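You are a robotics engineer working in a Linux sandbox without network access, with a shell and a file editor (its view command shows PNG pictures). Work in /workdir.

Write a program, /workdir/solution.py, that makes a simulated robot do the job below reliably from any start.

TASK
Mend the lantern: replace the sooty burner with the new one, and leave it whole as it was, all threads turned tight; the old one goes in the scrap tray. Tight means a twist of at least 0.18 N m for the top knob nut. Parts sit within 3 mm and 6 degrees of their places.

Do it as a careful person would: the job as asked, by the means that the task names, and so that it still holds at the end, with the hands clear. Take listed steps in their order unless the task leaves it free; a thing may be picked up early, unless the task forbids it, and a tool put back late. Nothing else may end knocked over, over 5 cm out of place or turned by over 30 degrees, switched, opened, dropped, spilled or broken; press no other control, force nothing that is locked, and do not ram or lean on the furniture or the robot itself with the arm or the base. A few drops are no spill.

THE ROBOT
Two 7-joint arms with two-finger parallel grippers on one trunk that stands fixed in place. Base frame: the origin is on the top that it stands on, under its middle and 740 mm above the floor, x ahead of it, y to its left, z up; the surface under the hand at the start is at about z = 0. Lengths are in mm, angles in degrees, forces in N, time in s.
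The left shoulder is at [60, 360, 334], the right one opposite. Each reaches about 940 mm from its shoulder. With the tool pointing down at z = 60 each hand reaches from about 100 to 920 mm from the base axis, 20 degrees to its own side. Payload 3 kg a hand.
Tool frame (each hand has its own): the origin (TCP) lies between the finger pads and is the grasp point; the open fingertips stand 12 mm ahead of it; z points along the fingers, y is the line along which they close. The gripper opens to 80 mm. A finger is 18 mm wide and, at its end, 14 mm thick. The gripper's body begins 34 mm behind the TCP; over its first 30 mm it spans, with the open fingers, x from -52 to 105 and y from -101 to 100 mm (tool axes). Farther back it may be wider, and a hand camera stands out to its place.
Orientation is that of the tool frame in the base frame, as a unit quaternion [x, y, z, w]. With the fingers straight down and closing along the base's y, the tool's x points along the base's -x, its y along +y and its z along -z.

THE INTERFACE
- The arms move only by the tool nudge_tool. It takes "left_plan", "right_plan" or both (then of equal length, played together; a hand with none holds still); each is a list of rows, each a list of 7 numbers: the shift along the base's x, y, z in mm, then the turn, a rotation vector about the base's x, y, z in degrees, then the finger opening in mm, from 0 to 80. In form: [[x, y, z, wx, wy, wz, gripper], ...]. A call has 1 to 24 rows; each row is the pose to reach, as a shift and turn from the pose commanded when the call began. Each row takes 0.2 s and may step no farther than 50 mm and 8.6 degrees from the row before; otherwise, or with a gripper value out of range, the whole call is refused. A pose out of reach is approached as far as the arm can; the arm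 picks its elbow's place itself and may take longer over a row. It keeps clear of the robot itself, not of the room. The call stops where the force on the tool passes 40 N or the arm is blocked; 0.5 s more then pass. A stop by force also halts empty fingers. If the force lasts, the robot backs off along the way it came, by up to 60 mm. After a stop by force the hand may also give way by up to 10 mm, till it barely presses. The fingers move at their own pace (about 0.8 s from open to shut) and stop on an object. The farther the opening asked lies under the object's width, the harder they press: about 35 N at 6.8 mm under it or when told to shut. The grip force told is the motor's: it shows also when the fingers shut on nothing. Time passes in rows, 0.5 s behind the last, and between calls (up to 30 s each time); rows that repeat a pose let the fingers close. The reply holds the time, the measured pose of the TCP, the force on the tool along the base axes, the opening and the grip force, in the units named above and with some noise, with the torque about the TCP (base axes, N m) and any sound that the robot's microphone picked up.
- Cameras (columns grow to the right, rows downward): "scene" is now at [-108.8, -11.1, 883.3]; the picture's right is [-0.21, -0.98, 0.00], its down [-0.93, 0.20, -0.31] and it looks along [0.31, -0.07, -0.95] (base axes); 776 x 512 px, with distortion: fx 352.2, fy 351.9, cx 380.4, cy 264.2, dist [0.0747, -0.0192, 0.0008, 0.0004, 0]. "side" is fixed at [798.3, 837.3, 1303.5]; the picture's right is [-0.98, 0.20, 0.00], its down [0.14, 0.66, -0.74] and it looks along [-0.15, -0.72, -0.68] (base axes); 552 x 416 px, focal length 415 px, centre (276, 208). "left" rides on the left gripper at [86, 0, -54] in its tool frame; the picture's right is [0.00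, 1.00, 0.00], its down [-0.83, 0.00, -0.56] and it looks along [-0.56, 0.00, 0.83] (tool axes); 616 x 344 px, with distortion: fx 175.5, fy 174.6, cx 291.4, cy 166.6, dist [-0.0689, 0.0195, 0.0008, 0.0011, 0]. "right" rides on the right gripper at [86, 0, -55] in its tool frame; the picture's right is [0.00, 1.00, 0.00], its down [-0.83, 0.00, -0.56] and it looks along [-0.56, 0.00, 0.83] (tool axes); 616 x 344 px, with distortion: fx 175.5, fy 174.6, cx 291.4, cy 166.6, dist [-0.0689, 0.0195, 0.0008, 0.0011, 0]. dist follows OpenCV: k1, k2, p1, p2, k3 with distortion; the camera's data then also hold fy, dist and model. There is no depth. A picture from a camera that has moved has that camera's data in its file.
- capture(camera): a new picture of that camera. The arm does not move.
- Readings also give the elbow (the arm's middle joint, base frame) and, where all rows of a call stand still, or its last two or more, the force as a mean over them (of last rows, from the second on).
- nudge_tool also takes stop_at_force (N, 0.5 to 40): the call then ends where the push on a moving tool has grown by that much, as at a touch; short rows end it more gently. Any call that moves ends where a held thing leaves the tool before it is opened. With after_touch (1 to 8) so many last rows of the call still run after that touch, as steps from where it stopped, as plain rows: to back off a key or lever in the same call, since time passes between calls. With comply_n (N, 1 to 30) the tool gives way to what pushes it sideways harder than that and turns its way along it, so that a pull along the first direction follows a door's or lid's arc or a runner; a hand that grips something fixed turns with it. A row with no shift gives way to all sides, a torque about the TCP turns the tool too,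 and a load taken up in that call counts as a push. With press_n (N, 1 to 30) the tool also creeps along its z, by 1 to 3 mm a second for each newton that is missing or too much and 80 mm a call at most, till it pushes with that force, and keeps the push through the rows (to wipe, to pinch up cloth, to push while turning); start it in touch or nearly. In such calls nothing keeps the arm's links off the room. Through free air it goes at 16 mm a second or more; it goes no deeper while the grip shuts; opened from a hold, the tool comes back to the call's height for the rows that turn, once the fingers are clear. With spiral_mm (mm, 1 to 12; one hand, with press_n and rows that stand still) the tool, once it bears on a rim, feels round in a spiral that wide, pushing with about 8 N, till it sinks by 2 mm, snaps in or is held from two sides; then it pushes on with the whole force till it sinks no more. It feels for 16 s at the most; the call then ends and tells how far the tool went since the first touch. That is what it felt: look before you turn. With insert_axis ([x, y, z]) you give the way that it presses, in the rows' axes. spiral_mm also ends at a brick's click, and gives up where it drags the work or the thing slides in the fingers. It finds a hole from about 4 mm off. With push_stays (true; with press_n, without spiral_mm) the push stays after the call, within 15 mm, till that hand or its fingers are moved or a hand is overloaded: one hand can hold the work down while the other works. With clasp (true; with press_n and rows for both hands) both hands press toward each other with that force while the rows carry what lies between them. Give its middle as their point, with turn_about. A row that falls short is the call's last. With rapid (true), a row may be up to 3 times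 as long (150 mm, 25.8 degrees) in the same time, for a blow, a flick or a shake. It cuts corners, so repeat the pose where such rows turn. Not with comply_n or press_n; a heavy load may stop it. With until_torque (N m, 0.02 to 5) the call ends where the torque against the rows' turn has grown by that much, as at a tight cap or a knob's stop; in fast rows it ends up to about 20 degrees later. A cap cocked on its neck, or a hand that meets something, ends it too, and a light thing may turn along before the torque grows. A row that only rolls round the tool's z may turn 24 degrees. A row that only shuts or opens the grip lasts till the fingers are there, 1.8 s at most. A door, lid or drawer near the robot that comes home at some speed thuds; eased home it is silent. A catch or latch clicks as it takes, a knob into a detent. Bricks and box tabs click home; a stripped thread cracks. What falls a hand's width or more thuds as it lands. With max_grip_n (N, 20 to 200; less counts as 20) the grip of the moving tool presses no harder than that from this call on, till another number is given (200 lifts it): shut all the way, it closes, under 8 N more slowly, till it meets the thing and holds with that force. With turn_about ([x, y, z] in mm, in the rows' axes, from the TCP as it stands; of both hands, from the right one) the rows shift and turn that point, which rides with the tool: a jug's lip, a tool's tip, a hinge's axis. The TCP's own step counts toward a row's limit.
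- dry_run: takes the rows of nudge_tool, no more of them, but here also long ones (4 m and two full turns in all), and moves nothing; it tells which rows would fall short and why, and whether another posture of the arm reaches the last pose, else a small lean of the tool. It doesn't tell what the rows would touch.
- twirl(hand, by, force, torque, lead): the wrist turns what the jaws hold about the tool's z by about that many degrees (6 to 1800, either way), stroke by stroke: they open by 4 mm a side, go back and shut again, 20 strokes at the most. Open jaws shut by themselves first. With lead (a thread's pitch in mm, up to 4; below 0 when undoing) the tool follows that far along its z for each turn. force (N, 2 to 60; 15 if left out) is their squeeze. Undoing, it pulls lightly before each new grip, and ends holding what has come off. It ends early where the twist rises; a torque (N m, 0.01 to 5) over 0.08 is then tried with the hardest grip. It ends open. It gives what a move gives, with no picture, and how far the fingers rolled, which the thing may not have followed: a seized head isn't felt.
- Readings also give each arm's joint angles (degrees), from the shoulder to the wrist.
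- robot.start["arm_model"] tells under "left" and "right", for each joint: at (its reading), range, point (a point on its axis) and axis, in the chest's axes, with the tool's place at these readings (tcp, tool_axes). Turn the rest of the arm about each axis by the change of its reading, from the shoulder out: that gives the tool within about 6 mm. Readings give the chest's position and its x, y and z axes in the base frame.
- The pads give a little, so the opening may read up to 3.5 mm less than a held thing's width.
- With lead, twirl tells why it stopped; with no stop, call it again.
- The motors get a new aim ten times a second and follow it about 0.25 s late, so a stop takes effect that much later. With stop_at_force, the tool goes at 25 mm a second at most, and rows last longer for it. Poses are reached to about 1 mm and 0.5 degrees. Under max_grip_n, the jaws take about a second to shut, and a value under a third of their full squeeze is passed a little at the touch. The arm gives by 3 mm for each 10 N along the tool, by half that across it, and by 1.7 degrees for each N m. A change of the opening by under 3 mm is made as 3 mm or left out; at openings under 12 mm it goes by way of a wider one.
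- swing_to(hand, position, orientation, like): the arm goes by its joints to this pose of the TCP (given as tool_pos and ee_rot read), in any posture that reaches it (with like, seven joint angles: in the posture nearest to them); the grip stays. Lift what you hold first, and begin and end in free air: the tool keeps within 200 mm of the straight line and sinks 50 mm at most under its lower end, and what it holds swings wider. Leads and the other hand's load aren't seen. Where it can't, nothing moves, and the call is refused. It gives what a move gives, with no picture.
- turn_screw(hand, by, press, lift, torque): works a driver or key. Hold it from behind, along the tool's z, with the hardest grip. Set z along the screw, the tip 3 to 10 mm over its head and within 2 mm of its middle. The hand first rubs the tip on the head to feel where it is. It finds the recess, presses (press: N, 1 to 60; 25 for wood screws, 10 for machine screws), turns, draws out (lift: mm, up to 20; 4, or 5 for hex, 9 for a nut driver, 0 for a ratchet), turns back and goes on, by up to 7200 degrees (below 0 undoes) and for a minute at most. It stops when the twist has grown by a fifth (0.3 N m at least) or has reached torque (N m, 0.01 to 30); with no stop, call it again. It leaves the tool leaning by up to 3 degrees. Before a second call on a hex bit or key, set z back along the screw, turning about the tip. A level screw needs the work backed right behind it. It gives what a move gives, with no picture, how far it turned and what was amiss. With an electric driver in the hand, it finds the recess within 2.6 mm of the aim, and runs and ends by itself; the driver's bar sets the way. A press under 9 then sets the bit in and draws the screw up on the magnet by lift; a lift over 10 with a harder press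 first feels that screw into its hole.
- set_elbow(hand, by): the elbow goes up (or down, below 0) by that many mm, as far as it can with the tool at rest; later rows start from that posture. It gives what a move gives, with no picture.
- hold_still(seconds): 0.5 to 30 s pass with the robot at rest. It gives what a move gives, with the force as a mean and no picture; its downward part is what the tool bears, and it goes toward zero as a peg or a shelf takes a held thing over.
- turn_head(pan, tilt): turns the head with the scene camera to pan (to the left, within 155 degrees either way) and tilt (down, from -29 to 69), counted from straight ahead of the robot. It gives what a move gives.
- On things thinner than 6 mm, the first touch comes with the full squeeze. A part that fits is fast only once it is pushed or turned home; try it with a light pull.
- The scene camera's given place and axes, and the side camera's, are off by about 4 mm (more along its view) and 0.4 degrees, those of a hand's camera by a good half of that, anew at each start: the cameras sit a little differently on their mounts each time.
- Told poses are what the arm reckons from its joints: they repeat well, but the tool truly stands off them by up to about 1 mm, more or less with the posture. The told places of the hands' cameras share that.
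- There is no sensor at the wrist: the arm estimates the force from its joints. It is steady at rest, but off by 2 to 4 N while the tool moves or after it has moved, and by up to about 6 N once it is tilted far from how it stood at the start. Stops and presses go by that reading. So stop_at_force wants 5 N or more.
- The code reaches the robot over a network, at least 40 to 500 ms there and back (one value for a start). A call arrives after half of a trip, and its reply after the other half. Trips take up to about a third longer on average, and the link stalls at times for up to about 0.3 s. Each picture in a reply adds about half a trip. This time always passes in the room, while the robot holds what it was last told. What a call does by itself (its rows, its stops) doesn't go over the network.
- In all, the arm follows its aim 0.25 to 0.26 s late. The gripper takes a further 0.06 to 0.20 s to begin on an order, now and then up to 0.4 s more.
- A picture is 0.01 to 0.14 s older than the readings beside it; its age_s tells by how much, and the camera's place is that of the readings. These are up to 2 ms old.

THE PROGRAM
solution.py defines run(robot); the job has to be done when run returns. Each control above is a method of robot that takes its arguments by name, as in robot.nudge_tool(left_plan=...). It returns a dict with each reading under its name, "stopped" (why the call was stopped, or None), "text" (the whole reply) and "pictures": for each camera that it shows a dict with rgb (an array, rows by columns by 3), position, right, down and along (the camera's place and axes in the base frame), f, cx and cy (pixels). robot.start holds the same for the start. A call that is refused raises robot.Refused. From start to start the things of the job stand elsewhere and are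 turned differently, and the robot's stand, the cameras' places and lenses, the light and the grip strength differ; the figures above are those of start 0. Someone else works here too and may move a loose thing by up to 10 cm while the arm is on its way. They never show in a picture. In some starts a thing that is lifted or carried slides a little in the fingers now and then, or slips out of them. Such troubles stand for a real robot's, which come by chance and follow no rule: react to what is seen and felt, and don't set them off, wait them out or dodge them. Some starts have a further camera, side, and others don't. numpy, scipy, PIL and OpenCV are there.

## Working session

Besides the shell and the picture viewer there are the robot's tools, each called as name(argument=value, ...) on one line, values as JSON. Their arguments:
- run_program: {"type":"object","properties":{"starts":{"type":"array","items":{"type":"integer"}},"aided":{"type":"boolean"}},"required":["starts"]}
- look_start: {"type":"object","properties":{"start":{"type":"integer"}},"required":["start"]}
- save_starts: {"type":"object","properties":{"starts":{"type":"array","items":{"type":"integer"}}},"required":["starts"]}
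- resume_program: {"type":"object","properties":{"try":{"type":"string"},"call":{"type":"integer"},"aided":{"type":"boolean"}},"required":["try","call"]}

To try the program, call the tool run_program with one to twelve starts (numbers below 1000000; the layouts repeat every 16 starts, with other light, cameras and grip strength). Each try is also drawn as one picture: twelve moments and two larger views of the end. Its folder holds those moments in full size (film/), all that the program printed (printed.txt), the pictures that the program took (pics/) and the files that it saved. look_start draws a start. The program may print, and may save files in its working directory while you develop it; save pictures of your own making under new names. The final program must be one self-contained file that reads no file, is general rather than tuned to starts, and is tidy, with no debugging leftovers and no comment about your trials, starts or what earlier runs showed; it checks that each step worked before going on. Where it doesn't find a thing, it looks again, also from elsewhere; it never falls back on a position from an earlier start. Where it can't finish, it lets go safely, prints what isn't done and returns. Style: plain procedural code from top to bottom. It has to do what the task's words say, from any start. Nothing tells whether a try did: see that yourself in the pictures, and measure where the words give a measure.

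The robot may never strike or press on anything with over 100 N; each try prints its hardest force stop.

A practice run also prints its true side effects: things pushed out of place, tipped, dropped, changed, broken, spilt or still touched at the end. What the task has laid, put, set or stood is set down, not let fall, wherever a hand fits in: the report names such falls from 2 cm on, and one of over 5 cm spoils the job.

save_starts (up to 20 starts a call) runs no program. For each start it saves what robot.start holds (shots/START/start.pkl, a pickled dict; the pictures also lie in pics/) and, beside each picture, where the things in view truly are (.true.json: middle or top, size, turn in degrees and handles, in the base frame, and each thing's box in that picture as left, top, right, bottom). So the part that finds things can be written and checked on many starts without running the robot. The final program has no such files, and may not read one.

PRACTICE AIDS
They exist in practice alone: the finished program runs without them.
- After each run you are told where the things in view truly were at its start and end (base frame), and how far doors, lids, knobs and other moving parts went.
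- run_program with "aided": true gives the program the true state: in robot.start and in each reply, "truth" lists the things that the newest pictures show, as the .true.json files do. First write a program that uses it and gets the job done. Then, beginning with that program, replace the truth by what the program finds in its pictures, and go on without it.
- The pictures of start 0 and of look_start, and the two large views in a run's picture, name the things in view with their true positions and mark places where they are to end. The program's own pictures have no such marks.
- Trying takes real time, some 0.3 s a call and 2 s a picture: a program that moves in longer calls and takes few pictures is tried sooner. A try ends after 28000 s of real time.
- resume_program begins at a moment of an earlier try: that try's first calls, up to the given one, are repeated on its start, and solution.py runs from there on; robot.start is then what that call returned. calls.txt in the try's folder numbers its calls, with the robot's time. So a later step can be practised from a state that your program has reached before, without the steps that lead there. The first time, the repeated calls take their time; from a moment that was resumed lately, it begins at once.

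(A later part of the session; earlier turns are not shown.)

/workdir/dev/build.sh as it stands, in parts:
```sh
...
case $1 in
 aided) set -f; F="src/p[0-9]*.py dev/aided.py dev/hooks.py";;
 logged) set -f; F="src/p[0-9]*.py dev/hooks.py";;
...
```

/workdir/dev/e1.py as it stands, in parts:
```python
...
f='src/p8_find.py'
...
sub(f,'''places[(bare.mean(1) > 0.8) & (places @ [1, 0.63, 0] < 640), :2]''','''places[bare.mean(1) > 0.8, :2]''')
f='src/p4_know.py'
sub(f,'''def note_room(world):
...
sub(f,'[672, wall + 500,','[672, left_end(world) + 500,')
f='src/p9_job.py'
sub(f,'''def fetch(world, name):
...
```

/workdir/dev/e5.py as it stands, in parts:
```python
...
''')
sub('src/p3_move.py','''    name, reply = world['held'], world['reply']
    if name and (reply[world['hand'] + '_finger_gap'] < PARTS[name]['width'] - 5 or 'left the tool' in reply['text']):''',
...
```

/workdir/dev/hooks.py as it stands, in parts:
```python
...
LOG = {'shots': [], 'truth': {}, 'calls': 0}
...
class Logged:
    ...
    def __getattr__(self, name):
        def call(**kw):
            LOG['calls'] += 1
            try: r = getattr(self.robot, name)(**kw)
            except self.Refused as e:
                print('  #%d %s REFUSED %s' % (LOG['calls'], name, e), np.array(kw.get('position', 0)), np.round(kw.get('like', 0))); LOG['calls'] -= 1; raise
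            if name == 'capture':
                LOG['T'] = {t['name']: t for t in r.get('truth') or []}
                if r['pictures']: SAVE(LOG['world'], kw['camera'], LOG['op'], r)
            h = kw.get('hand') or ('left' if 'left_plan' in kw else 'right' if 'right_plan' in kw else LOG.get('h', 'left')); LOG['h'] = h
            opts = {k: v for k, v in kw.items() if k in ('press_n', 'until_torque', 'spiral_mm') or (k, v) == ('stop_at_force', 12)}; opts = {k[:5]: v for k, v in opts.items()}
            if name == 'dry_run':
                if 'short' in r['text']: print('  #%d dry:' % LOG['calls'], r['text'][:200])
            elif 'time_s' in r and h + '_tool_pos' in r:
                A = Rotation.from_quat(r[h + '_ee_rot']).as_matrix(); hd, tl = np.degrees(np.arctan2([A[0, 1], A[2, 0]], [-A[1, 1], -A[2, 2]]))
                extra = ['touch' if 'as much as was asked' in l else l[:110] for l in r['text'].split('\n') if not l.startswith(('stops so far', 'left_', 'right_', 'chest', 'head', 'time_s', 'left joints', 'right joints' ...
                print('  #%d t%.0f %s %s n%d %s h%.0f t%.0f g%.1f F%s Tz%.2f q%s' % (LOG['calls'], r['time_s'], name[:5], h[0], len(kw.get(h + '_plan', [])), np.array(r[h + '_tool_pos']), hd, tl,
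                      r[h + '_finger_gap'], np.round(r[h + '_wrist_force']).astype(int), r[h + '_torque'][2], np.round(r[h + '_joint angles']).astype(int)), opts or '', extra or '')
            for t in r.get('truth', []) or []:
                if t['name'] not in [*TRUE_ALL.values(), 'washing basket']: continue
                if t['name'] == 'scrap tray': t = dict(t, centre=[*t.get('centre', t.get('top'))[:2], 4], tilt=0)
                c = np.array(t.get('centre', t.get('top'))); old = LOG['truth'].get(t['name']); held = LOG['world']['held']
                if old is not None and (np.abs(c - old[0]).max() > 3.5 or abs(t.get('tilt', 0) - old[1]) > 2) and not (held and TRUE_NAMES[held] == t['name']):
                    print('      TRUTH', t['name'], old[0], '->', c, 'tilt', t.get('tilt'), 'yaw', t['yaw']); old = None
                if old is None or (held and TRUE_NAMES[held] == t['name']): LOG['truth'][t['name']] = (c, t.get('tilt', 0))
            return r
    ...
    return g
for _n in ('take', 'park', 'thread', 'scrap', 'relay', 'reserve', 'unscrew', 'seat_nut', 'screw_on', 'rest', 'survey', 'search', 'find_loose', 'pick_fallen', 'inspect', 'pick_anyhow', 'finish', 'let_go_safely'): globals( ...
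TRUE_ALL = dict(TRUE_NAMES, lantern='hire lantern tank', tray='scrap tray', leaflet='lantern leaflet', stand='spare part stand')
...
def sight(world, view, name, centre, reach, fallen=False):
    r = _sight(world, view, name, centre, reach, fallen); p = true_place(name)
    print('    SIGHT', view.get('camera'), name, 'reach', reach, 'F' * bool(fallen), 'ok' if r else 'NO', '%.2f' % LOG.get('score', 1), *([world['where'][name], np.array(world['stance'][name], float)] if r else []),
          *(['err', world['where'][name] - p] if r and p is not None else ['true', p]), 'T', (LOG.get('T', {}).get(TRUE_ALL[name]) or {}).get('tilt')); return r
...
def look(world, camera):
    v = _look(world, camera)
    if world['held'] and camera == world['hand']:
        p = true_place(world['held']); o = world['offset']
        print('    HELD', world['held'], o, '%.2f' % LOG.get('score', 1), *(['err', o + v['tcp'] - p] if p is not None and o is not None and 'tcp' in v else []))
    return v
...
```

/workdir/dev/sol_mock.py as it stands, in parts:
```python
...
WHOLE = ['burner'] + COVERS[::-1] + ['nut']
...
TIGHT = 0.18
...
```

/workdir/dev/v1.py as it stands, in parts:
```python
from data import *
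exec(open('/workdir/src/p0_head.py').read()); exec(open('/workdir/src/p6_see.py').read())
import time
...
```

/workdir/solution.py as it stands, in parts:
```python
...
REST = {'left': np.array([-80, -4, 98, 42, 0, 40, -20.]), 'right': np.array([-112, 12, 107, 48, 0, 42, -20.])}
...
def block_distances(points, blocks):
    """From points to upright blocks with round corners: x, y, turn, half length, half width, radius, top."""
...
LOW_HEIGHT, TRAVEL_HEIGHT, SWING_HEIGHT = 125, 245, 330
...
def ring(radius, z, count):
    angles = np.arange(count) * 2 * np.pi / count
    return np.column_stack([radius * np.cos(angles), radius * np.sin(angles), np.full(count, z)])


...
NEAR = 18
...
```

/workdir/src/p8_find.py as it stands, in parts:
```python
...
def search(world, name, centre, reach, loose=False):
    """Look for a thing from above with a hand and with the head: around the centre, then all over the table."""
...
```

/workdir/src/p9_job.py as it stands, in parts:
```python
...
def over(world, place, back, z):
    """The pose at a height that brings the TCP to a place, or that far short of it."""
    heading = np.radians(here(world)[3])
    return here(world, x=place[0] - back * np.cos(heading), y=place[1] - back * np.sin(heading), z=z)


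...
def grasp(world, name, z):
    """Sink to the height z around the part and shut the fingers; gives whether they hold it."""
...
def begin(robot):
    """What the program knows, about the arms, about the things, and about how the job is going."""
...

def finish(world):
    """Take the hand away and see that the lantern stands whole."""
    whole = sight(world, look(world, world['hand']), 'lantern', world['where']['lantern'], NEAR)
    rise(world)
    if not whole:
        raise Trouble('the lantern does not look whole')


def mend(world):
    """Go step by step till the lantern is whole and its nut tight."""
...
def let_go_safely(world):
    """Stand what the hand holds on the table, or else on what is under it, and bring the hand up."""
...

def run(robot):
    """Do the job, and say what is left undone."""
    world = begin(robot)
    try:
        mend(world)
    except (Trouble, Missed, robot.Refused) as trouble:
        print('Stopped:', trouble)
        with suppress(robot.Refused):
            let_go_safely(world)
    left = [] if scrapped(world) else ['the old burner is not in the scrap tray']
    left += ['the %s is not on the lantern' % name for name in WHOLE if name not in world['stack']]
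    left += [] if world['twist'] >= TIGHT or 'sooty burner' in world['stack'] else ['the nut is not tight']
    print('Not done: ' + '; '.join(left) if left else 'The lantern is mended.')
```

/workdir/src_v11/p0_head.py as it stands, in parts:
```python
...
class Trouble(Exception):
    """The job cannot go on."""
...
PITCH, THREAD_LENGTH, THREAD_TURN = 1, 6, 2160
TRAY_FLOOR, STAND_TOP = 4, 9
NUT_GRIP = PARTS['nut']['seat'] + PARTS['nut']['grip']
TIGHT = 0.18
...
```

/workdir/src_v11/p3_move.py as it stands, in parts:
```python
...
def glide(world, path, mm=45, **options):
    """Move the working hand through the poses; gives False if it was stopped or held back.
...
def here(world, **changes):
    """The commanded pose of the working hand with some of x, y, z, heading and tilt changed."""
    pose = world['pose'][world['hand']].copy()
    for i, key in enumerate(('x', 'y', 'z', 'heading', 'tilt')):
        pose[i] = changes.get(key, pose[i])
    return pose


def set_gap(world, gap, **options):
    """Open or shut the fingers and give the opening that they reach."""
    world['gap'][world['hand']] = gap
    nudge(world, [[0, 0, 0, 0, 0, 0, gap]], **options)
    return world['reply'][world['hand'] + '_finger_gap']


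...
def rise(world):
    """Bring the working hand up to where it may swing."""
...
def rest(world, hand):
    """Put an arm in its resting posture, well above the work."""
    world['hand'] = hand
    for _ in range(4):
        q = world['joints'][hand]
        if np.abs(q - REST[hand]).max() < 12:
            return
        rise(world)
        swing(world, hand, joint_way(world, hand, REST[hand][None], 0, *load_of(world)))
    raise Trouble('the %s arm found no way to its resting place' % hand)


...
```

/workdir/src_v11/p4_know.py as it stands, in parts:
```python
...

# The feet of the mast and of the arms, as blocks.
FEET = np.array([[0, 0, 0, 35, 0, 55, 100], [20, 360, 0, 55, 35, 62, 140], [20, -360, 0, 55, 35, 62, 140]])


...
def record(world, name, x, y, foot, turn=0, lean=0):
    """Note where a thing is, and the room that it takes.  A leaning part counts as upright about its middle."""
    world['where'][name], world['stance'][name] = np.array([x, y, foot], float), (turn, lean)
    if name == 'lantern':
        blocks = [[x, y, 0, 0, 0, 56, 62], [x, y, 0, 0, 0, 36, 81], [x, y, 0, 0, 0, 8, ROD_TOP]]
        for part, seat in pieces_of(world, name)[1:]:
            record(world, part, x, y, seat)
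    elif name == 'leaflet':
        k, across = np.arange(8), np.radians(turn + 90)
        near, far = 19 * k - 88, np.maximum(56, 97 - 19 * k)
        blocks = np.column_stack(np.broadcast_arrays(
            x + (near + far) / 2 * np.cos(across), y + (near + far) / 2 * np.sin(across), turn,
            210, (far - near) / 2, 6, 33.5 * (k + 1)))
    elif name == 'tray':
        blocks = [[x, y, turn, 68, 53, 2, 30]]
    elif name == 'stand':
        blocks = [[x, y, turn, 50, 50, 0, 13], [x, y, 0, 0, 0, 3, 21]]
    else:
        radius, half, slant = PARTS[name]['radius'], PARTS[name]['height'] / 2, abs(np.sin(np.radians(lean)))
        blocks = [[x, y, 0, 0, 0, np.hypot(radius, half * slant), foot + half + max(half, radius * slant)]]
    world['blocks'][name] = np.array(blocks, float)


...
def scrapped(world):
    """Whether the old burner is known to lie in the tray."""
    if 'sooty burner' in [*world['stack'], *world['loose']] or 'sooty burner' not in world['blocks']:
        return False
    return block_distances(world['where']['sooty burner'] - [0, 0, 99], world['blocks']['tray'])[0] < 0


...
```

```bash
cd /workdir; cat src/p1_arm.py; grep -h -E "swing" runs/04[0-3]_*/log.txt runs/039_*/log.txt | grep -v "REFUSED" | grep -o "\[['\"].*" | cut -c1-100 | sed 's/[0-9.-]\+/N/g' | sort | uniq -c | sort -rn | head -5;  grep -h -E "swing_to REFUSED" runs/04[0-3]_*/log.txt runs/039_*/log.txt | cut -d' ' -f4- | cut -c1-110 | sed 's/[0-9.-]\+/N/g' | sort | uniq -c | sort -rn | head -5; head -24 runs/043_start615/log.txt | cut -c1-150
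```

```text
# ---------------------------------------------------------------- the arms

SIDE = {'left': 1, 'right': -1}
OTHER = {'left': 'right', 'right': 'left'}
LOWEST = np.array([-164, -99, -164, 6, -164, -33, -209.])
HIGHEST = np.array([164, 99, 164, 174, 164, 179, 119.])
# The joints and the TCP of the upright right arm, from its shoulder.
POINTS = np.array([[0, 0, 0], [0, 0, 0], [0, 0, 316], [82.5, 0, 316], [0, 0, 700], [0, 0, 700],
                   [-88, 0, 807], [-88, 0, 907.]])
# Its shape as capsules: link, the two ends, radius.  Link 8 is the hand, counted from the TCP.
CAPSULES = [
    (0, (0, 0, -290), (0, 0, -200), 62), (0, (-90, 0, -285), (-45, 0, -285), 62),
    (1, (0, 0, -170), (0, -20, -90), 60), (1, (0, -40, -50), (0, -75, 0), 58),
    (2, (0, 75, 0), (0, -20, 0), 58), (2, (0, 45, 45), (0, 20, 90), 58), (2, (0, 10, 140), (0, 0, 190), 58),
    (3, (10, 10, 250), (82, 60, 316), 55), (4, (82, 0, 316), (82, -60, 316), 53),
    (4, (45, -35, 350), (10, -10, 385), 55), (5, (0, 0, 440), (0, 10, 490), 57),
    (5, (0, 55, 530), (0, 92, 655), 38), (5, (0, 82, 700), (0, 40, 700), 50),
    (6, (0, -5, 700), (-45, 0, 695), 47), (6, (-88, 0, 665), (-88, 0, 735), 46),
    (7, (-88, 0, 775), (-88, 0, 775), 46), (8, (0, -75, -124), (0, 75, -124), 22),
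    (8, (0, -72, -72), (0, 72, -72), 32), (8, (0, -82, -52), (0, 82, -52), 20),
    (8, (-38, -40, -58), (-38, 40, -58), 17), (8, (45, 0, -88), (45, 0, -88), 14),
    (8, (89, 0, -66), (89, 0, -66), 23)]
FINGER = np.array([[0, 7, 2, 11], [0, 13, -14, 12], [0, 20, -28, 13.]])
SWIVELS = np.array([1, 18, -18, 36, -36, 54, -54, 72, -72, 90, -90.])
# Resting postures that keep the shoulder housings and the forearms away from the work.
REST = {'left': np.array([-80, -4, 98, 42, 0, 40, -20.]), 'right': np.array([-112, 12, 107, 48, 0, 42, -20.])}


def capsule_balls(a, b, radius):
    a, b = np.array(a, float), np.array(b, float)
    count = 1 + int(np.ceil(np.linalg.norm(b - a) / (1.2 * radius)))
    return np.column_stack([np.linspace(a, b, count), np.full(count, radius)])


BALL_LINK = np.concatenate([[c[0]] * len(capsule_balls(*c[1:])) for c in CAPSULES])
BALLS = np.vstack([capsule_balls(*c[1:]) for c in CAPSULES])
# The head's mast with its foot and bracket, and the space behind it, which the arms stay out of.
MAST = np.vstack([capsule_balls((-5, 0, 100), (-145, 0, 850), 22), capsule_balls((0, 0, 0), (0, 0, 45), 52),
                  capsule_balls((-90, 0, 90), (58, 0, 90), 27), capsule_balls((-150, 0, 100), (-290, 0, 850), 60)])
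COLUMNS = np.vstack([capsule_balls((60, y, 50), (60, y, 334), 75) for y in (360, -360)])


def wrapped(angle):
    return (np.asarray(angle) + 180) % 360 - 180


def tool_axes(pose):
    """The tool's x, y and z axes as the columns of a matrix."""
    heading, tilt = np.radians(pose[..., 3]), np.radians(pose[..., 4])
    ch, sh, ct, st = np.cos(heading), np.sin(heading), np.cos(tilt), np.sin(tilt)
    return np.stack([np.stack([ch * ct, sh, ch * st], -1), np.stack([sh * ct, -ch, sh * st], -1),
                     np.stack([st, 0 * st, -ct], -1)], -2)


def link_frames(hand, q):
    """For n postures: the axes (n, 9, 3, 3) and origins (n, 9, 3) of the base, the links and the TCP."""
    axes = np.tile(np.eye(3), (len(q), 9, 1, 1))
    origins = np.tile([60., 360 * SIDE[hand], 334], (len(q), 9, 1))
    for i in range(8):
        axes[:, i + 1] = axes[:, i]
        origins[:, i + 1] = origins[:, i] + axes[:, i] @ (POINTS[i] - POINTS[max(i - 1, 0)])
        if i < 7:
            angle = np.radians(q[:, i:i + 1]) * (1 if i % 2 else -SIDE[hand])
            a, b = (2, 0) if i % 2 else (0, 1)
            axes[:, i + 1, :, a] = np.cos(angle) * axes[:, i, :, a] + np.sin(angle) * axes[:, i, :, b]
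            axes[:, i + 1, :, b] = np.cos(angle) * axes[:, i, :, b] - np.sin(angle) * axes[:, i, :, a]
    return axes, origins


def arm_balls(hand, q, gap=80):
    """Balls that cover the arm: centres (n, b, 3), radii and links."""
    axes, origins = link_frames(hand, q)
    finger = FINGER + [0, gap / 2, 0, 0]
    balls = np.vstack([BALLS, finger, finger * [1, -1, 1, 1]])
    link = np.concatenate([BALL_LINK, [8] * 6])
    local = (balls[:, :3] - np.vstack([POINTS[:1], POINTS[:7], POINTS[:1]])[link]) * [1, -SIDE[hand], 1]
    centres = [origins[:, k, None] + local[link == k] @ axes[:, k].transpose(0, 2, 1) for k in range(9)]
    return np.concatenate(centres, 1), balls[:, 3], link


def track(hand, q, poses, rounds=2):
    """Move the postures to the poses by the least joint motion, as the arm does.

    Also gives a slack that is small where the arm falls short or comes near a singular posture.
    """
    goal = tool_axes(poses)
    for _ in range(rounds):
        axes, origins = link_frames(hand, q)
        spin = np.stack([axes[:, i + 1, :, 1] if i % 2 else -SIDE[hand] * axes[:, i + 1, :, 2] for i in range(7)], 1)
        jacobian = np.concatenate([np.cross(spin, origins[:, 8:] - origins[:, 1:8]), 300 * spin], 2)
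        error = np.hstack([poses[:, :3] - origins[:, 8], 150 * np.cross(axes[:, 8], goal, axis=1).sum(2)])
        square = jacobian.transpose(0, 2, 1) @ jacobian + 30 * np.eye(6)
        step = np.degrees(jacobian @ np.linalg.solve(square, error[..., None]))[..., 0]
        q = q + step * np.minimum(1, 20 / (np.abs(step).max(1, keepdims=True) + 1e-9))
    return q, np.minimum(60 - 20 * np.abs(error).max(1), np.sqrt(np.linalg.eigvalsh(square)[:, 0]) - 55)


def postures(hand, poses):
    """For each pose a posture for each swivel of the elbow, in one stack (poses x swivels, 7)."""
    poses = np.repeat(poses, len(SWIVELS), 0)
    goal, signs = tool_axes(poses), np.array([-SIDE[hand], 1, -SIDE[hand]])
    wrist = poses[:, :3] - 207 * goal[:, :, 2] - [60, 360 * SIDE[hand], 334]
    way = wrist / np.linalg.norm(wrist, axis=1, keepdims=True)
    span = np.clip(np.linalg.norm(wrist, axis=1) - 50, 230, 690)
    bend = np.degrees(np.arccos((span ** 2 - 326.6 ** 2 - 392.8 ** 2) / (2 * 326.6 * 392.8)))
    slope = np.degrees(np.arccos((span ** 2 + 326.6 ** 2 - 392.8 ** 2) / (2 * 326.6 * span)))
    upper = np.column_stack([np.arctan2(way[:, 1], way[:, 0]), np.radians(75.4 - slope) - np.arcsin(way[:, 2])])
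    swivel = Rotation.from_rotvec(way * np.resize(SWIVELS, len(poses))[:, None], degrees=True)
    shoulder = (swivel * Rotation.from_euler('ZY', upper)).as_euler('ZYZ', degrees=True) * signs
    mirrored = wrapped(shoulder * [1, -1, 1] + [180, 0, 180])
    nearer = np.abs(mirrored).sum(1, keepdims=True) < np.abs(shoulder).sum(1, keepdims=True)
    q = np.column_stack([np.where(nearer, mirrored, shoulder), bend + 26.8, np.zeros((len(poses), 3))])
    remaining = link_frames(hand, q)[0][:, 4].transpose(0, 2, 1) @ goal
    q[:, 4:] = Rotation.from_matrix(remaining).as_euler('ZYZ', degrees=True) * signs
    middle = (LOWEST + HIGHEST) / 2
    return wrapped(track(hand, q, poses, 12)[0] - middle) + middle


def distances(a, b):
    """Between all points of a (..., i, 3) and of b (..., j, 3)."""
    square = (a ** 2).sum(-1)[..., None] + (b ** 2).sum(-1)[..., None, :] - 2 * a @ np.swapaxes(b, -1, -2)
    return np.sqrt(np.maximum(square, 0))


def corner_distance(a, b):
    """From the quadrant in which a and b are both below zero; negative inside."""
    return np.sqrt(np.maximum(a, 0) ** 2 + np.maximum(b, 0) ** 2) + np.minimum(np.maximum(a, b), 0)


def block_distances(points, blocks):
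    """From points to upright blocks with round corners: x, y, turn, half length, half width, radius, top."""
    x, y, turn, length, width, radius, top = np.asarray(blocks, np.float32).reshape(-1, 7).T
    points = points.astype(np.float32)
    dx, dy, c, s = points[..., :1] - x, points[..., 1:2] - y, np.cos(np.radians(turn)), np.sin(np.radians(turn))
    beside = corner_distance(np.abs(dx * c + dy * s) - length, np.abs(dy * c - dx * s) - width) - radius
    return corner_distance(beside, points[..., 2:] - top)


def slack(world, hand, q, gap=80, load=None):
    """How much room each posture has beyond the safety margins.

    load is the radius of a held part and how far it hangs under the TCP.
    """
    centres, radii, link = arm_balls(hand, q, gap)
    outer, inner, in_hand = link >= 3, link <= 2, link == 8
    tcp = link_frames(hand, q)[1][:, 8]
    other, other_radii, _ = arm_balls(OTHER[hand], world['joints'][OTHER[hand]][None])
    fixed = np.vstack([np.column_stack([other[0], other_radii + 24]), MAST + [0, 0, 0, 18]]).astype(np.float32)
    room = [(distances(centres[:, outer].astype(np.float32), fixed[:, :3]) - fixed[:, 3]).min(2) - radii[outer],
            (distances(centres[:, link >= 6], centres[:, inner]) - radii[inner]).min(2) - radii[link >= 6] - 24,
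            np.minimum(q - LOWEST, HIGHEST - q) - 5]
    blocks = np.vstack(list(world['blocks'].values()))
    handled = np.hypot(tcp[:, :1] - blocks[:, 0], tcp[:, 1:2] - blocks[:, 1]) < 12
    apart = block_distances(centres[:, outer], blocks) - (radii + np.where(in_hand, 5, 14))[outer, None]
    room.append(np.where(handled[:, None] & in_hand[outer, None], 99, apart).min(2))
    arm = outer & ~in_hand
    room.append(centres[:, arm, 2] - radii[arm] - 14)
    room += [780 - np.abs(centres[:, outer, 1]) - radii[outer], centres[:, outer, 0] - radii[outer] + 330]
    if load:
        grown = blocks + [0, 0, 0, 0, 0, load[0], 0]
        room.append(np.where(handled, 99, block_distances(tcp - [0, 0, load[1]], grown) - 5))
        room.append(distances(tcp - [0, 0, load[1] / 2], fixed[:, :3]) - fixed[:, 3] - load[0] + 8)
    return np.hstack(room).min(1)


def between(a, b, mm=45, degrees=7.5):
    """The poses from a (left out) to b in even steps; a and b may be stacks of poses."""
    change = np.abs(b - a)
    steps = max(np.linalg.norm(change[..., :3], axis=-1).max() / mm,
                np.linalg.norm(change[..., 3:], axis=-1).max() / degrees, 1)
    return np.linspace(a, b, int(np.ceil(steps)) + 1)[1:]


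def follow(world, hand, q, paths, gap=80, load=None):
    """Play n paths (n, k, 5) from the postures q: the last postures and the least slack on the way."""
    q, least = q.copy(), np.full(len(q), 99.)
    for k in range(1, paths.shape[1]):
        alive = np.flatnonzero(least > -12)
        if len(alive) == 0 or np.allclose(paths[alive, k - 1], paths[alive, k]):
            continue
        for poses in between(paths[alive, k - 1], paths[alive, k], 45, 12):
            keep = least[alive] > -12
            now = alive[keep]
            if len(now):
                moved, ease = track(hand, q[now], poses[keep], 3)
                smooth = 2 * (32 - np.abs(moved - q[now]).max(1))
                least[now] = np.minimum.reduce([least[now], ease, smooth, slack(world, hand, moved, gap, load)])
                q[now] = moved
    return q, least


      2 swing_to REFUSED it found no way there; nothing moved [ N N  N] [N N N N N N N]
      1 swing_to REFUSED it found no way there; nothing moved [N N N] [N N N N N N N]
      1 swing_to REFUSED it found no way there; nothing moved [N N N] [N   N  N  N  N N  N]
      1 swing_to REFUSED it found no way there; nothing moved [N N N] [ N   N N  N   N  N  N
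      1 swing_to REFUSED it found no way there; nothing moved [N N N] [ N   N N  N   N  N
> survey
    SIGHT scene leaflet reach 300  ok 0.88 [451.8  18.8   0. ] [-79.5   0. ] err [-2.2  3.8  0. ] T 0
    SIGHT scene lantern reach 400  ok 0.78 [202.8  48.8   0. ] [0. 0.] err [-1.8  4.1  0. ] T 0
    SIGHT scene tray reach 400  ok 0.76 [235.9 324.5   0. ] [90.  0.] err [-4.1  5.5  0. ] T None
> rest right
  #1 t11 swing r n0 [ 706.7 -191.4  670.8] h-170 t-40 g80.0 F[ 0 -1 -1] Tz0.22 q[-33   3  48  82   1  56   8]  
  #2 t14 swing r n0 [ 519.7 -548.4 1072.3] h174 t-93 g80.0 F[ 1  0 -2] Tz-0.12 q[-109   14  107   48   -4   42  -19]  
> rest left
  #3 t17 swing l n0 [635.6 259.6 739.9] h167 t-41 g80.0 F[0 2 1] Tz-0.61 q[-45 -17  47  88  -2  59 -16]  
  #4 t19 swing l n0 [ 497.5  161.6 1100.2] h165 t-98 g80.0 F[0 1 3] Tz-0.37 q[-78  -4  96  42   0  40 -20]  
> rest left
  #6 t22 swing r n0 [ 700.3 -388.7  651.3] h-171 t-29 g80.0 F[-1 -2  1] Tz0.28 q[-97 -13  87  83   7  64 -21]  
  #7 t24 swing r n0 [ 513.3 -428.4  409.1] h176 t12 g80.0 F[ 0 -2  0] Tz-0.01 q[-85 -37  66 118  16  86 -22]  
  #8 t26 swing r n0 [ 279.5 -399.6  329.6] h150 t25 g80.0 F[ 2 -2  1] Tz0.07 q[-78 -70  48 152  32 111 -30]  
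  #10 t27 nudge r n1 [ 281.  -400.6  330.7] h150 t25 g80.0 F[ 2 -1  1] Tz0.03 q[-78 -69  48 152  32 111 -30]  
    SIGHT right leaflet reach 18  ok 0.68 [454.   13.1   0. ] [-79.1   0. ] true None T None
    SIGHT right stand reach 300  ok 0.96 [ 244.6 -305.3    0. ] [61.3  0. ] err [-0.4 -2.3  0. ] T 0
    SIGHT right burner reach 300  ok 0.69 [ 175.  -284.6    0. ] [0. 0.] err [ 0.  -2.6  0. ] T 0
> relay burner
> pick_anyhow burner
> rest right
  #12 t34 swing r n0 [ 514.2 -433.9  406.5] h176 t12 g80.0 F[ 0 -2 -1] Tz-0.10 q[-87 -38  67 117  18  87 -24]  
  #13 t36 swing r n0 [ 702.1 -398.   645.7] h-172 t-29 g80.0 F[ 1  0 -2] Tz0.07 q[-101  -14   88   82   10   65  -23]  
  #14 t38 swing r n0 [ 519.5 -547.2 1072.4] h174 t-94 g80.0 F[ 1  0 -1] Tz-0.11 q[-112   12  108   48   -1   42  -20]  
```

```bash
cd /workdir; grep -n -o "\[['\"][^t].*\|\['t[^o].*" runs/043_start640/log.txt | grep -v "first touch" | cut -c1-200 | sed 's/^\([0-9]*\):/\1 /' | awk '{k=$2 $3 $4 $5 $6 $7; if(c[k]++<2) print}' | head; echo ====; grep -n -E "^>|TRUTH hire|lantern reach" runs/043_start630/log.txt | cut -c1-110 | awk '/unscrew|screw_on|seat_nut|TRUTH|lantern reach/' | head -40
```

```text
====
3:    SIGHT scene lantern reach 400  ok 0.80 [  81.6 -204.4    0. ] [0. 0.] err [-0.5 -6.4  0. ] T 0
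48:> unscrew 18
52:    SIGHT left lantern reach 18  ok 0.74 [  81.9 -199.3    0. ] [0. 0.] err [-0.1 -1.3  0. ] T 0
125:      TRUTH hire lantern tank [  82. -199.   99.] -> [  81. -203.   99.] tilt 0 yaw -87.0
340:    SIGHT left lantern reach 18  ok 0.74 [  81.9 -202.8    0. ] [0. 0.] err [-0.   0.2  0. ] T 0
358:    SIGHT left lantern reach 18  ok 0.62 [  81.4 -202.4    0. ] [0. 0.] err [-0.5  0.6  0. ] T 0
375:    SIGHT left lantern reach 18  ok 0.53 [  81.3 -202.9    0. ] [0. 0.] err [-0.6  0.1  0. ] T 0
393:    SIGHT left lantern reach 18  ok 0.56 [  81.2 -203.2    0. ] [0. 0.] err [-0.7 -0.2  0. ] T 0
410:    SIGHT left lantern reach 18  ok 0.60 [  81.4 -203.2    0. ] [0. 0.] err [-0.5 -0.2  0. ] T 0
429:    SIGHT left lantern reach 18  ok 0.79 [  81.2 -202.7    0. ] [0. 0.] err [-0.7  0.3  0. ] T 0
461:    SIGHT left lantern reach 18  ok 0.34 [  81.3 -202.3    0. ] [0. 0.] err [-0.6  0.7  0. ] T 0
484:    SIGHT left lantern reach 18  ok 0.51 [  81.  -203.1    0. ] [0. 0.] err [-0.9 -0.1  0. ] T 0
529:    SIGHT left lantern reach 18  ok 0.38 [  81.4 -202.5    0. ] [0. 0.] err [-0.6  0.5  0. ] T 0
575:    SIGHT left lantern reach 18  ok 0.39 [  80.  -203.5    0. ] [0. 0.] err [-1.9 -0.5  0. ] T 0
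595:    SIGHT left lantern reach 18  ok 0.56 [  81.2 -204.2    0. ] [0. 0.] err [-0.8 -1.2  0. ] T 0
616:    SIGHT left lantern reach 18  ok 0.41 [  81.9 -202.2    0. ] [0. 0.] err [-0.   0.8  0. ] T 0
634:> screw_on 18
635:> seat_nut 18
638:    SIGHT left lantern reach 18  ok 0.69 [  82.1 -203.1    0. ] [0. 0.] err [ 0.2 -0.1  0. ] T 0
955:      TRUTH hire lantern tank [  81. -203.   99.] -> [  83. -207.   99.] tilt 0 yaw -89.0
972:    SIGHT left lantern reach 18  ok 0.72 [  83.4 -207.     0. ] [0. 0.] err [-0.6  0.   0. ] T 0
```

```bash
cd /workdir; python3 - <<'E'
import re,cv2,glob,numpy as np
L=open('runs/043_start640/log.txt').read().split('\n'); op=''
for i,l in enumerate(L):
    if l.startswith('>'): op=l
    m=re.search(r' F\[(.*?)\]',l)
    if m and (np.abs(np.array(m.group(1).split(),float)).max()>14 or ("'stop_': 12" in l and 'touch' in l)): print(op,'|',L[i-1][:120],'\n   ',l[:170])
a=cv2.imread(sorted(glob.glob('runs/043_start630/pics/*.png'))[-1]); f=sorted(glob.glob('runs/043_start630/film/*.png')); print(f[-3:])
b=cv2.imread(f[-1]); print(b.shape); cv2.imwrite('sheets/e630.png',np.hstack([cv2.resize(a[60:300,170:420],(625,600)),cv2.resize(b,(int(600*b.shape[1]/b.shape[0]),600))]))
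E
sed -n 935,976p runs/043_start630/log.txt | cut -c1-130
```

```text
['runs/043_start630/film/09_887s.png', 'runs/043_start630/film/10_1035s.png', 'runs/043_start630/film/11_1225s.png']
(400, 640, 3)
  #782 t1191 nudge l n2 [  82.4 -203.   204. ] h73 t0 g40.0 F[ 0 -1 -3] Tz0.02 q[ 47  16  42 123 -15  46  -9]  
twist -0.04 tank -87.0 rel 178.0
  #783 t1192 nudge l n2 [  82.3 -202.8  205.6] h93 t0 g40.0 F[ 0 -2 -3] Tz-0.06 q[ 50  15  39 123 -13  46  10]  
  #784 t1193 nudge l n1 [  81.9 -202.7  207.7] h93 t0 g40.0 F[-1 -2 -3] Tz-0.13 q[ 50  15  39 123 -13  46   9]  
  #785 t1195 nudge l n6 [  82.9 -202.9  207.4] h73 t-0 g27.8 F[ 0  6 13] Tz-0.09 q[ 47  16  42 123 -14  46 -10] {'press': 11} 
  #786 t1197 nudge l n2 [  81.9 -203.2  205.7] h73 t0 g39.7 F[ 0 -1 -1] Tz-0.13 q[ 47  16  42 123 -15  46  -9]  
twist 0.04 tank -87.0 rel -163.0
  #787 t1198 nudge l n2 [  82.9 -203.2  206. ] h93 t0 g39.7 F[-1 -1 -1] Tz-0.22 q[ 50  15  39 123 -13  46  10]  
  #788 t1198 nudge l n1 [  82.7 -203.1  208.1] h93 t0 g39.7 F[ 0 -1 -2] Tz-0.29 q[ 50  15  39 123 -13  46   9]  
  #789 t1201 nudge l n6 [  82.7 -202.5  207.2] h73 t-0 g27.8 F[0 3 9] Tz-0.05 q[ 47  16  42 123 -14  46  -9] {'press': 11} 
  #790 t1202 nudge l n2 [  81.8 -202.4  205. ] h73 t0 g39.7 F[ 0 -1 -2] Tz-0.07 q[ 47  16  42 123 -15  46  -9]  
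twist 0.02 tank -86.0 rel -136.0
  #791 t1203 nudge l n2 [  82.1 -202.5  205.8] h93 t0 g39.7 F[ 1 -3 -2] Tz-0.13 q[ 50  15  39 123 -13  46  10]  
  #792 t1204 nudge l n1 [  81.9 -202.5  207.8] h93 t-0 g39.7 F[ 1 -2 -4] Tz-0.26 q[ 50  15  39 123 -13  46  10]  
  #793 t1207 nudge l n6 [  83.3 -204.   206.4] h73 t-0 g27.8 F[ 2  2 12] Tz0.12 q[ 47  16  42 123 -15  46  -9] {'press': 11} 
  #794 t1208 nudge l n2 [  82.  -202.9  204.5] h73 t0 g39.7 F[ 0 -1  0] Tz-0.03 q[ 47  16  42 123 -15  46  -9]  
twist 0.15 tank -87.0 rel -127.0
  #795 t1209 nudge l n2 [  82.3 -203.   205.6] h93 t0 g39.7 F[ 0 -2 -2] Tz-0.14 q[ 50  15  39 123 -13  46  10]  
  #796 t1210 nudge l n1 [  82.1 -203.1  208. ] h93 t0 g39.7 F[ 1 -1 -3] Tz-0.22 q[ 50  15  39 123 -13  46  10]  
  #797 t1212 nudge l n6 [  83.6 -204.2  207.8] h74 t-0 g27.8 F[ 2  1 11] Tz0.39 q[ 47  16  42 123 -14  46  -8] {'press': 11} 
      TRUTH hire lantern tank [  81. -203.   99.] -> [  83. -207.   99.] tilt 0 yaw -89.0
      TRUTH burner [  81. -203.   87.] -> [  83. -207.   87.] tilt 0 yaw -146.0
      TRUTH gauze mantle [  81. -203.  117.] -> [  83. -207.  117.] tilt 0 yaw -95.0
      TRUTH lantern globe [  81. -203.  110.] -> [  83. -207.  110.] tilt 0 yaw -74.0
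  #798 t1214 nudge l n2 [  82.2 -202.4  204.6] h73 t0 g39.7 F[-1 -1 -1] Tz-0.01 q[ 47  16  42 123 -15  46  -9]  
      TRUTH heat shield [  81. -203.  154.] -> [  82. -207.  153.] tilt 0 yaw -97.0
twist 0.40 tank -89.0 rel -112.0
  #799 t1215 nudge l n2 [  82.5 -202.5  205.3] h93 t0 g39.7 F[-1 -1 -1] Tz-0.14 q[ 50  15  39 123 -13  46  10]  
  #800 t1216 nudge l n1 [  82.  -202.5  207.9] h93 t0 g39.7 F[ 0 -1 -3] Tz-0.34 q[ 49  15  39 123 -13  46  10]  
  #801 t1218 nudge l n6 [  84.6 -204.   206.1] h74 t-0 g27.8 F[ 4 -2 10] Tz0.26 q[ 47  16  42 123 -15  46  -8] {'press': 11} 
      TRUTH lantern shade [  82. -203.  175.] -> [  83. -207.  175.] tilt 0 yaw -88.0
  #802 t1219 nudge l n2 [  82.1 -202.7  203. ] h73 t-0 g39.7 F[ 1  0 -1] Tz-0.15 q[ 47  16  42 123 -15  46  -9]  
twist 0.41 tank -91.0 rel -112.0
  #803 t1220 nudge l n2 [  81.8 -202.7  204.9] h93 t0 g39.7 F[ 1  2 -3] Tz-0.09 q[ 50  15  39 123 -14  46  10]  
  #804 t1221 nudge l n1 [  81.8 -202.8  208.6] h93 t0 g39.7 F[ 0  1 -4] Tz-0.14 q[ 50  15  39 123 -13  46  10]  
  #805 t1222 nudge l n2 [  82.3 -202.7  245.5] h93 t0 g39.7 F[ 1  0 -5] Tz-0.51 q[ 48  11  41 121  -9  51   7]  
> finish
    SIGHT left lantern reach 18  ok 0.72 [  83.4 -207.     0. ] [0. 0.] err [-0.6  0.   0. ] T 0
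  #807 t1225 nudge l n3 [ 152.2 -202.4  329.1] h93 t0 g39.7 F[ 1  0 -2] Tz-0.16 q[ 43   5  39 114  -4  62  -4]  
The lantern is mended.
```

View /workdir/sheets/e630.png

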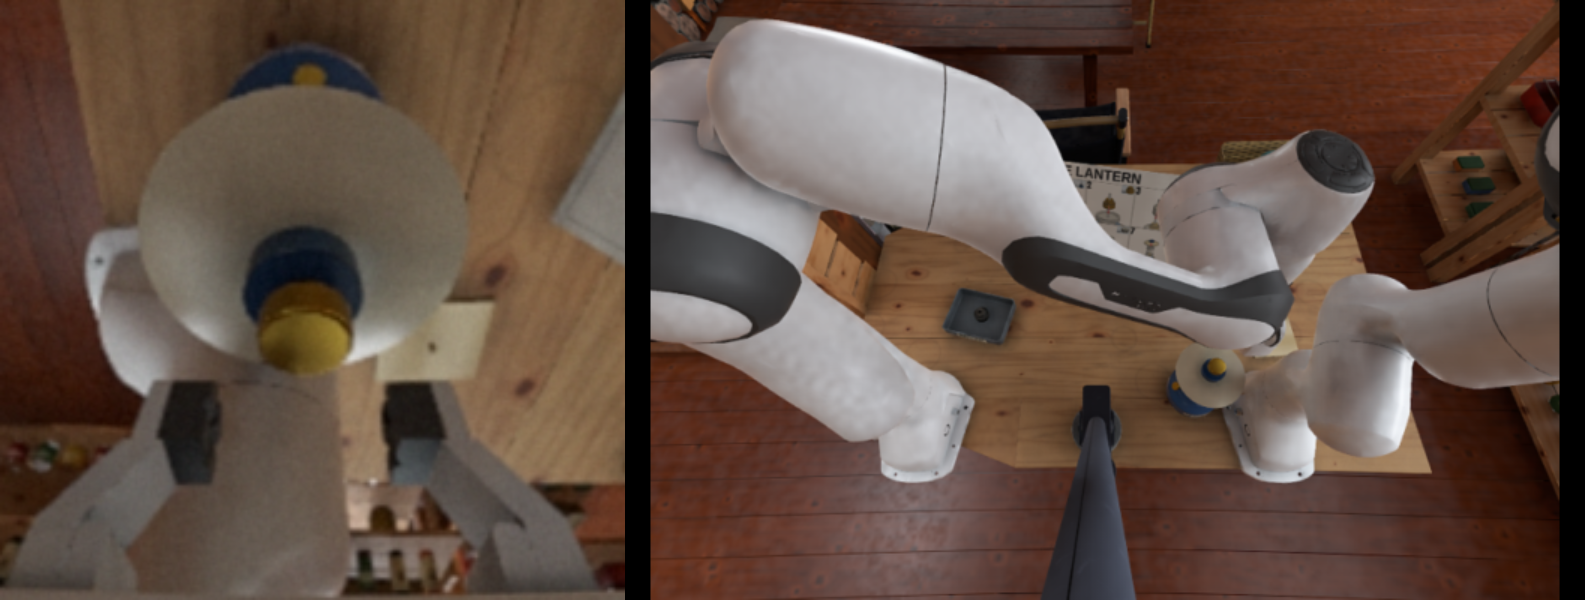

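```bash
cd /workdir; python3 - <<'E'
def sub(f,a,b):
    s=open(f).read(); assert s.count(a)==1,(f,a); open(f,'w').write(s.replace(a,b))
sub('src/p3_move.py','''    """Put an arm in its resting posture, well above the work."""
    world['hand'] = hand
    for _ in range(4):
        q = world['joints'][hand]
        if np.abs(q - REST[hand]).max() < 12:
            return
''','''    """Put an arm in its resting posture, well above the work.  A swing may leave the elbow somewhat off."""
    world['hand'] = hand
    for allowance in (12, 20, 25, 30, 45):
        if np.abs(world['joints'][hand] - REST[hand]).max() < allowance:
            return
''')
sub('src/p9_job.py','''def finish(world):
    """Take the hand away and see that the lantern stands whole."""
    whole = sight(world, look(world, world['hand']), 'lantern', world['where']['lantern'], NEAR)
    rise(world)
    if not whole:
        raise Trouble('the lantern does not look whole')
''','''def shift_lantern(world, place):
    """Carry the whole lantern by its nut to a place close by, barely off the table."""
    glide(world, [over(world, world['where']['lantern'], 0, TRAVEL_HEIGHT)])
    if grasp(world, 'nut', NUT_GRIP):
        glide(world, [here(world, z=NUT_GRIP + 6), over(world, place, 0, NUT_GRIP + 6)], 2)
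        glide(world, [here(world, z=NUT_GRIP)], 1)
        record(world, 'lantern', *here(world)[:2], 0)
        set_gap(world, 40)
        glide(world, [here(world, z=TRAVEL_HEIGHT)], 25)


def finish(world):
    """See that the lantern stands whole and has not crept up to the robot's feet, and take the hand away."""
    for attempt in range(3):
        if not sight(world, look(world, world['hand']), 'lantern', world['where']['lantern'], NEAR):
            raise Trouble('the lantern does not look whole')
        places = world['where']['lantern'] + np.vstack([[0, 0, 0], ring(10, 0, 12)])
        gaps = block_distances(places, FEET).min(1) - TANK_RADIUS
        if gaps[0] > 3:
            return rise(world)
        if attempt < 2:
            shift_lantern(world, places[gaps.argmax()])
    raise Trouble('the lantern stands against the robot')
''')
sub('src/p0_head.py','TRAY_FLOOR, STAND_TOP = 4, 9\n','TANK_RADIUS, TRAY_FLOOR, STAND_TOP = 56, 4, 9\n')
sub('src/p4_know.py','[[x, y, 0, 0, 0, 56, 62],','[[x, y, 0, 0, 0, TANK_RADIUS, 62],')
sub('dev/hooks.py',"""            for t in r.get('truth', []) or []:
""","""            st = [l for l in r.get('text', '').split('\\n') if l.startswith('stops so far')]
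            if st and st != LOG.get('stops'): print('      STOPS', st, r.get('stopped')); LOG['stops'] = st
            if LOG['op'].startswith(('finish', 'shift_l')): print('      END', [(t['name'][-5:], t['centre'], t['yaw'], t.get('tilt')) for t in r.get('truth') or [] if t['name'] in ('hire lantern tank', 'top knob nut')])
            for t in r.get('truth', []) or []:
""")
sub('dev/hooks.py',"'finish', 'let_go_safely')","'finish', 'shift_lantern', 'let_go_safely')")
E
grep -n "touch'\]" runs/043_start640/log.txt | grep -v "g80" | cut -c1-92 | head -32
dev/build.sh logged
# practice only: always shift once, to exercise the new step
sed -i 's/if gaps\[0\] > 3:/if gaps[0] > 3 and attempt:/' solution.py; grep -c "and attempt:" solution.py
```

```text
39:  #30 t63 nudge r n13 [379.6 101.2  24.4] h-60 t44 g31.2 F[-3  1 -2] Tz0.35 q[ 33  55  39
40:  #31 t64 nudge r n3 [379.7 101.3  24.2] h-60 t44 g31.1 F[-3  1 -3] Tz0.35 q[ 33  55  39 
173:  #134 t242 nudge l n13 [180.2 -60.8  18.6] h-165 t-0 g27.9 F[1 1 1] Tz0.14 q[ 71  24   
194:  #155 t273 nudge l n13 [420.4 280.3  31.6] h-150 t30 g38.9 F[1 3 1] Tz0.04 q[ 77  54 -6
214:  #175 t305 nudge l n13 [160.6  -0.1  20.2] h135 t30 g47.5 F[2 1 3] Tz0.26 q[112  32 -38
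233:  #194 t336 nudge l n13 [560.6  80.9  26.4] h-120 t30 g21.6 F[1 2 3] Tz-0.23 q[ 61  48 -
234:  #195 t337 nudge l n3 [560.7  80.9  26.4] h-120 t30 g21.6 F[1 2 2] Tz-0.23 q[ 61  48 -4
259:  #218 t378 nudge l n13 [280.4 319.3  62.8] h150 t50 g56.0 F[3 3 2] Tz0.55 q[ 89  35 -61
282:  #241 t416 nudge l n13 [460.8 120.   26.5] h-75 t50 g26.9 F[1 0 2] Tz-0.41 q[ 88  52 -5
311:  #268 t465 nudge r n13 [194.  212.9  37.5] h140 t38 g19.7 F[-3  0 -2] Tz-0.02 q[ 20  53
337:  #292 t504 nudge r n4 [  93.  -186.8  103.3] h-100 t61 g19.7 F[-3 -2 -2] Tz0.62 q[ -1  
361:  #315 t543 nudge r n5 [  92.2 -188.2  126.5] h-105 t50 g26.9 F[-2 -4 -1] Tz0.30 q[ 44  
385:  #338 t579 nudge r n4 [  92.1 -189.4  137.7] h-170 t50 g56.0 F[-2 -3  1] Tz0.18 q[ 30 -
413:  #364 t622 nudge l n10 [  91.1 -189.9  218.2] h-170 t30 g21.7 F[1 3 3] Tz0.27 q[ 83  10
434:  #384 t660 nudge l n6 [  93.7 -190.6  199.2] h-160 t30 g47.6 F[1 3 2] Tz0.05 q[ 82  11 
436:  #386 t664 nudge l n4 [  93.5 -189.8  190.5] h-160 t30 g47.5 F[2 2 4] Tz0.22 q[ 82  12 
463:  #412 t706 nudge l n4 [  96.3 -188.3  209.6] h-165 t30 g36.5 F[1 1 1] Tz0.10 q[122  14 
487:  #434 t754 nudge l n8 [  95.2 -188.5  216.4] h115 t0 g27.7 F[0 1 3] Tz0.08 q[110  10 -2
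2159 solution.py
2
```

```bash
cd /workdir; python3 - <<'E'
def sub(f,a,b):
    s=open(f).read(); assert s.count(a)==1,(f,a); open(f,'w').write(s.replace(a,b))
sub('src/p4_know.py','''# The feet of the mast and of the arms, as blocks.
FEET = np.array([[0, 0, 0, 35, 0, 55, 100], [20, 360, 0, 55, 35, 62, 140], [20, -360, 0, 55, 35, 62, 140]])
''','''# The feet of the arms, and these with the mast's, as blocks.
ARM_FEET = np.array([[20, 360, 0, 55, 35, 62, 140], [20, -360, 0, 55, 35, 62, 140]])
FEET = np.vstack([[0, 0, 0, 35, 0, 55, 100], ARM_FEET])
''')
sub('src/p9_job.py',"block_distances(places, FEET).min(1) - TANK_RADIUS","block_distances(places, ARM_FEET).min(1) - TANK_RADIUS")
sub('src/p9_job.py',"crept up to the robot's feet,","crept up to an arm's foot,")
s=open('src/p9_job.py').read(); i=s.index('def run(robot):')
open('src/p9_job.py','w').write(s[:i]+'''def left_undone(world):
    left = [] if scrapped(world) else ['the old burner is not in the scrap tray']
    left += ['the %s is not on the lantern' % name for name in WHOLE if name not in world['stack']]
    left += [] if world['twist'] >= TIGHT or 'sooty burner' in world['stack'] else ['the nut is not tight']
    return left or ['the lantern has not passed the last check']


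def run(robot):
    """Do the job, or say what is left undone."""
    world = begin(robot)
    try:
        mend(world)
        print('The lantern is mended.')
    except (Trouble, Missed, robot.Refused) as trouble:
        print('Stopped:', trouble)
        with suppress(Missed, robot.Refused):
            let_go_safely(world)
        print('Not done:', '; '.join(left_undone(world)))
''')
E
dev/build.sh aided dev/sol_mock.py; cd dev; (OMP_NUM_THREADS=1 timeout 500 python3 mock.py 3 6 7 2>&1 | tail -6 | cut -c1-220); cd ..
dev/build.sh logged; sed -i 's/if gaps\[0\] > 3:/if gaps[0] > 3 and attempt:/' solution.py; grep -n "gaps\[0\]" solution.py
```

```text
2196 dev/sol_mock.py
6 t 1105 calls 713 swings 27 rests 6 worst (3, 'other8-1:3', 711) setbacks 0 twist 2208 cpu 31 [] 
7 t 773 calls 433 swings 31 rests 7 worst (0, 'q4:0', 212) setbacks 0 twist 2208 cpu 35 [] 
2165 solution.py
2015:        if gaps[0] > 3 and attempt:
```

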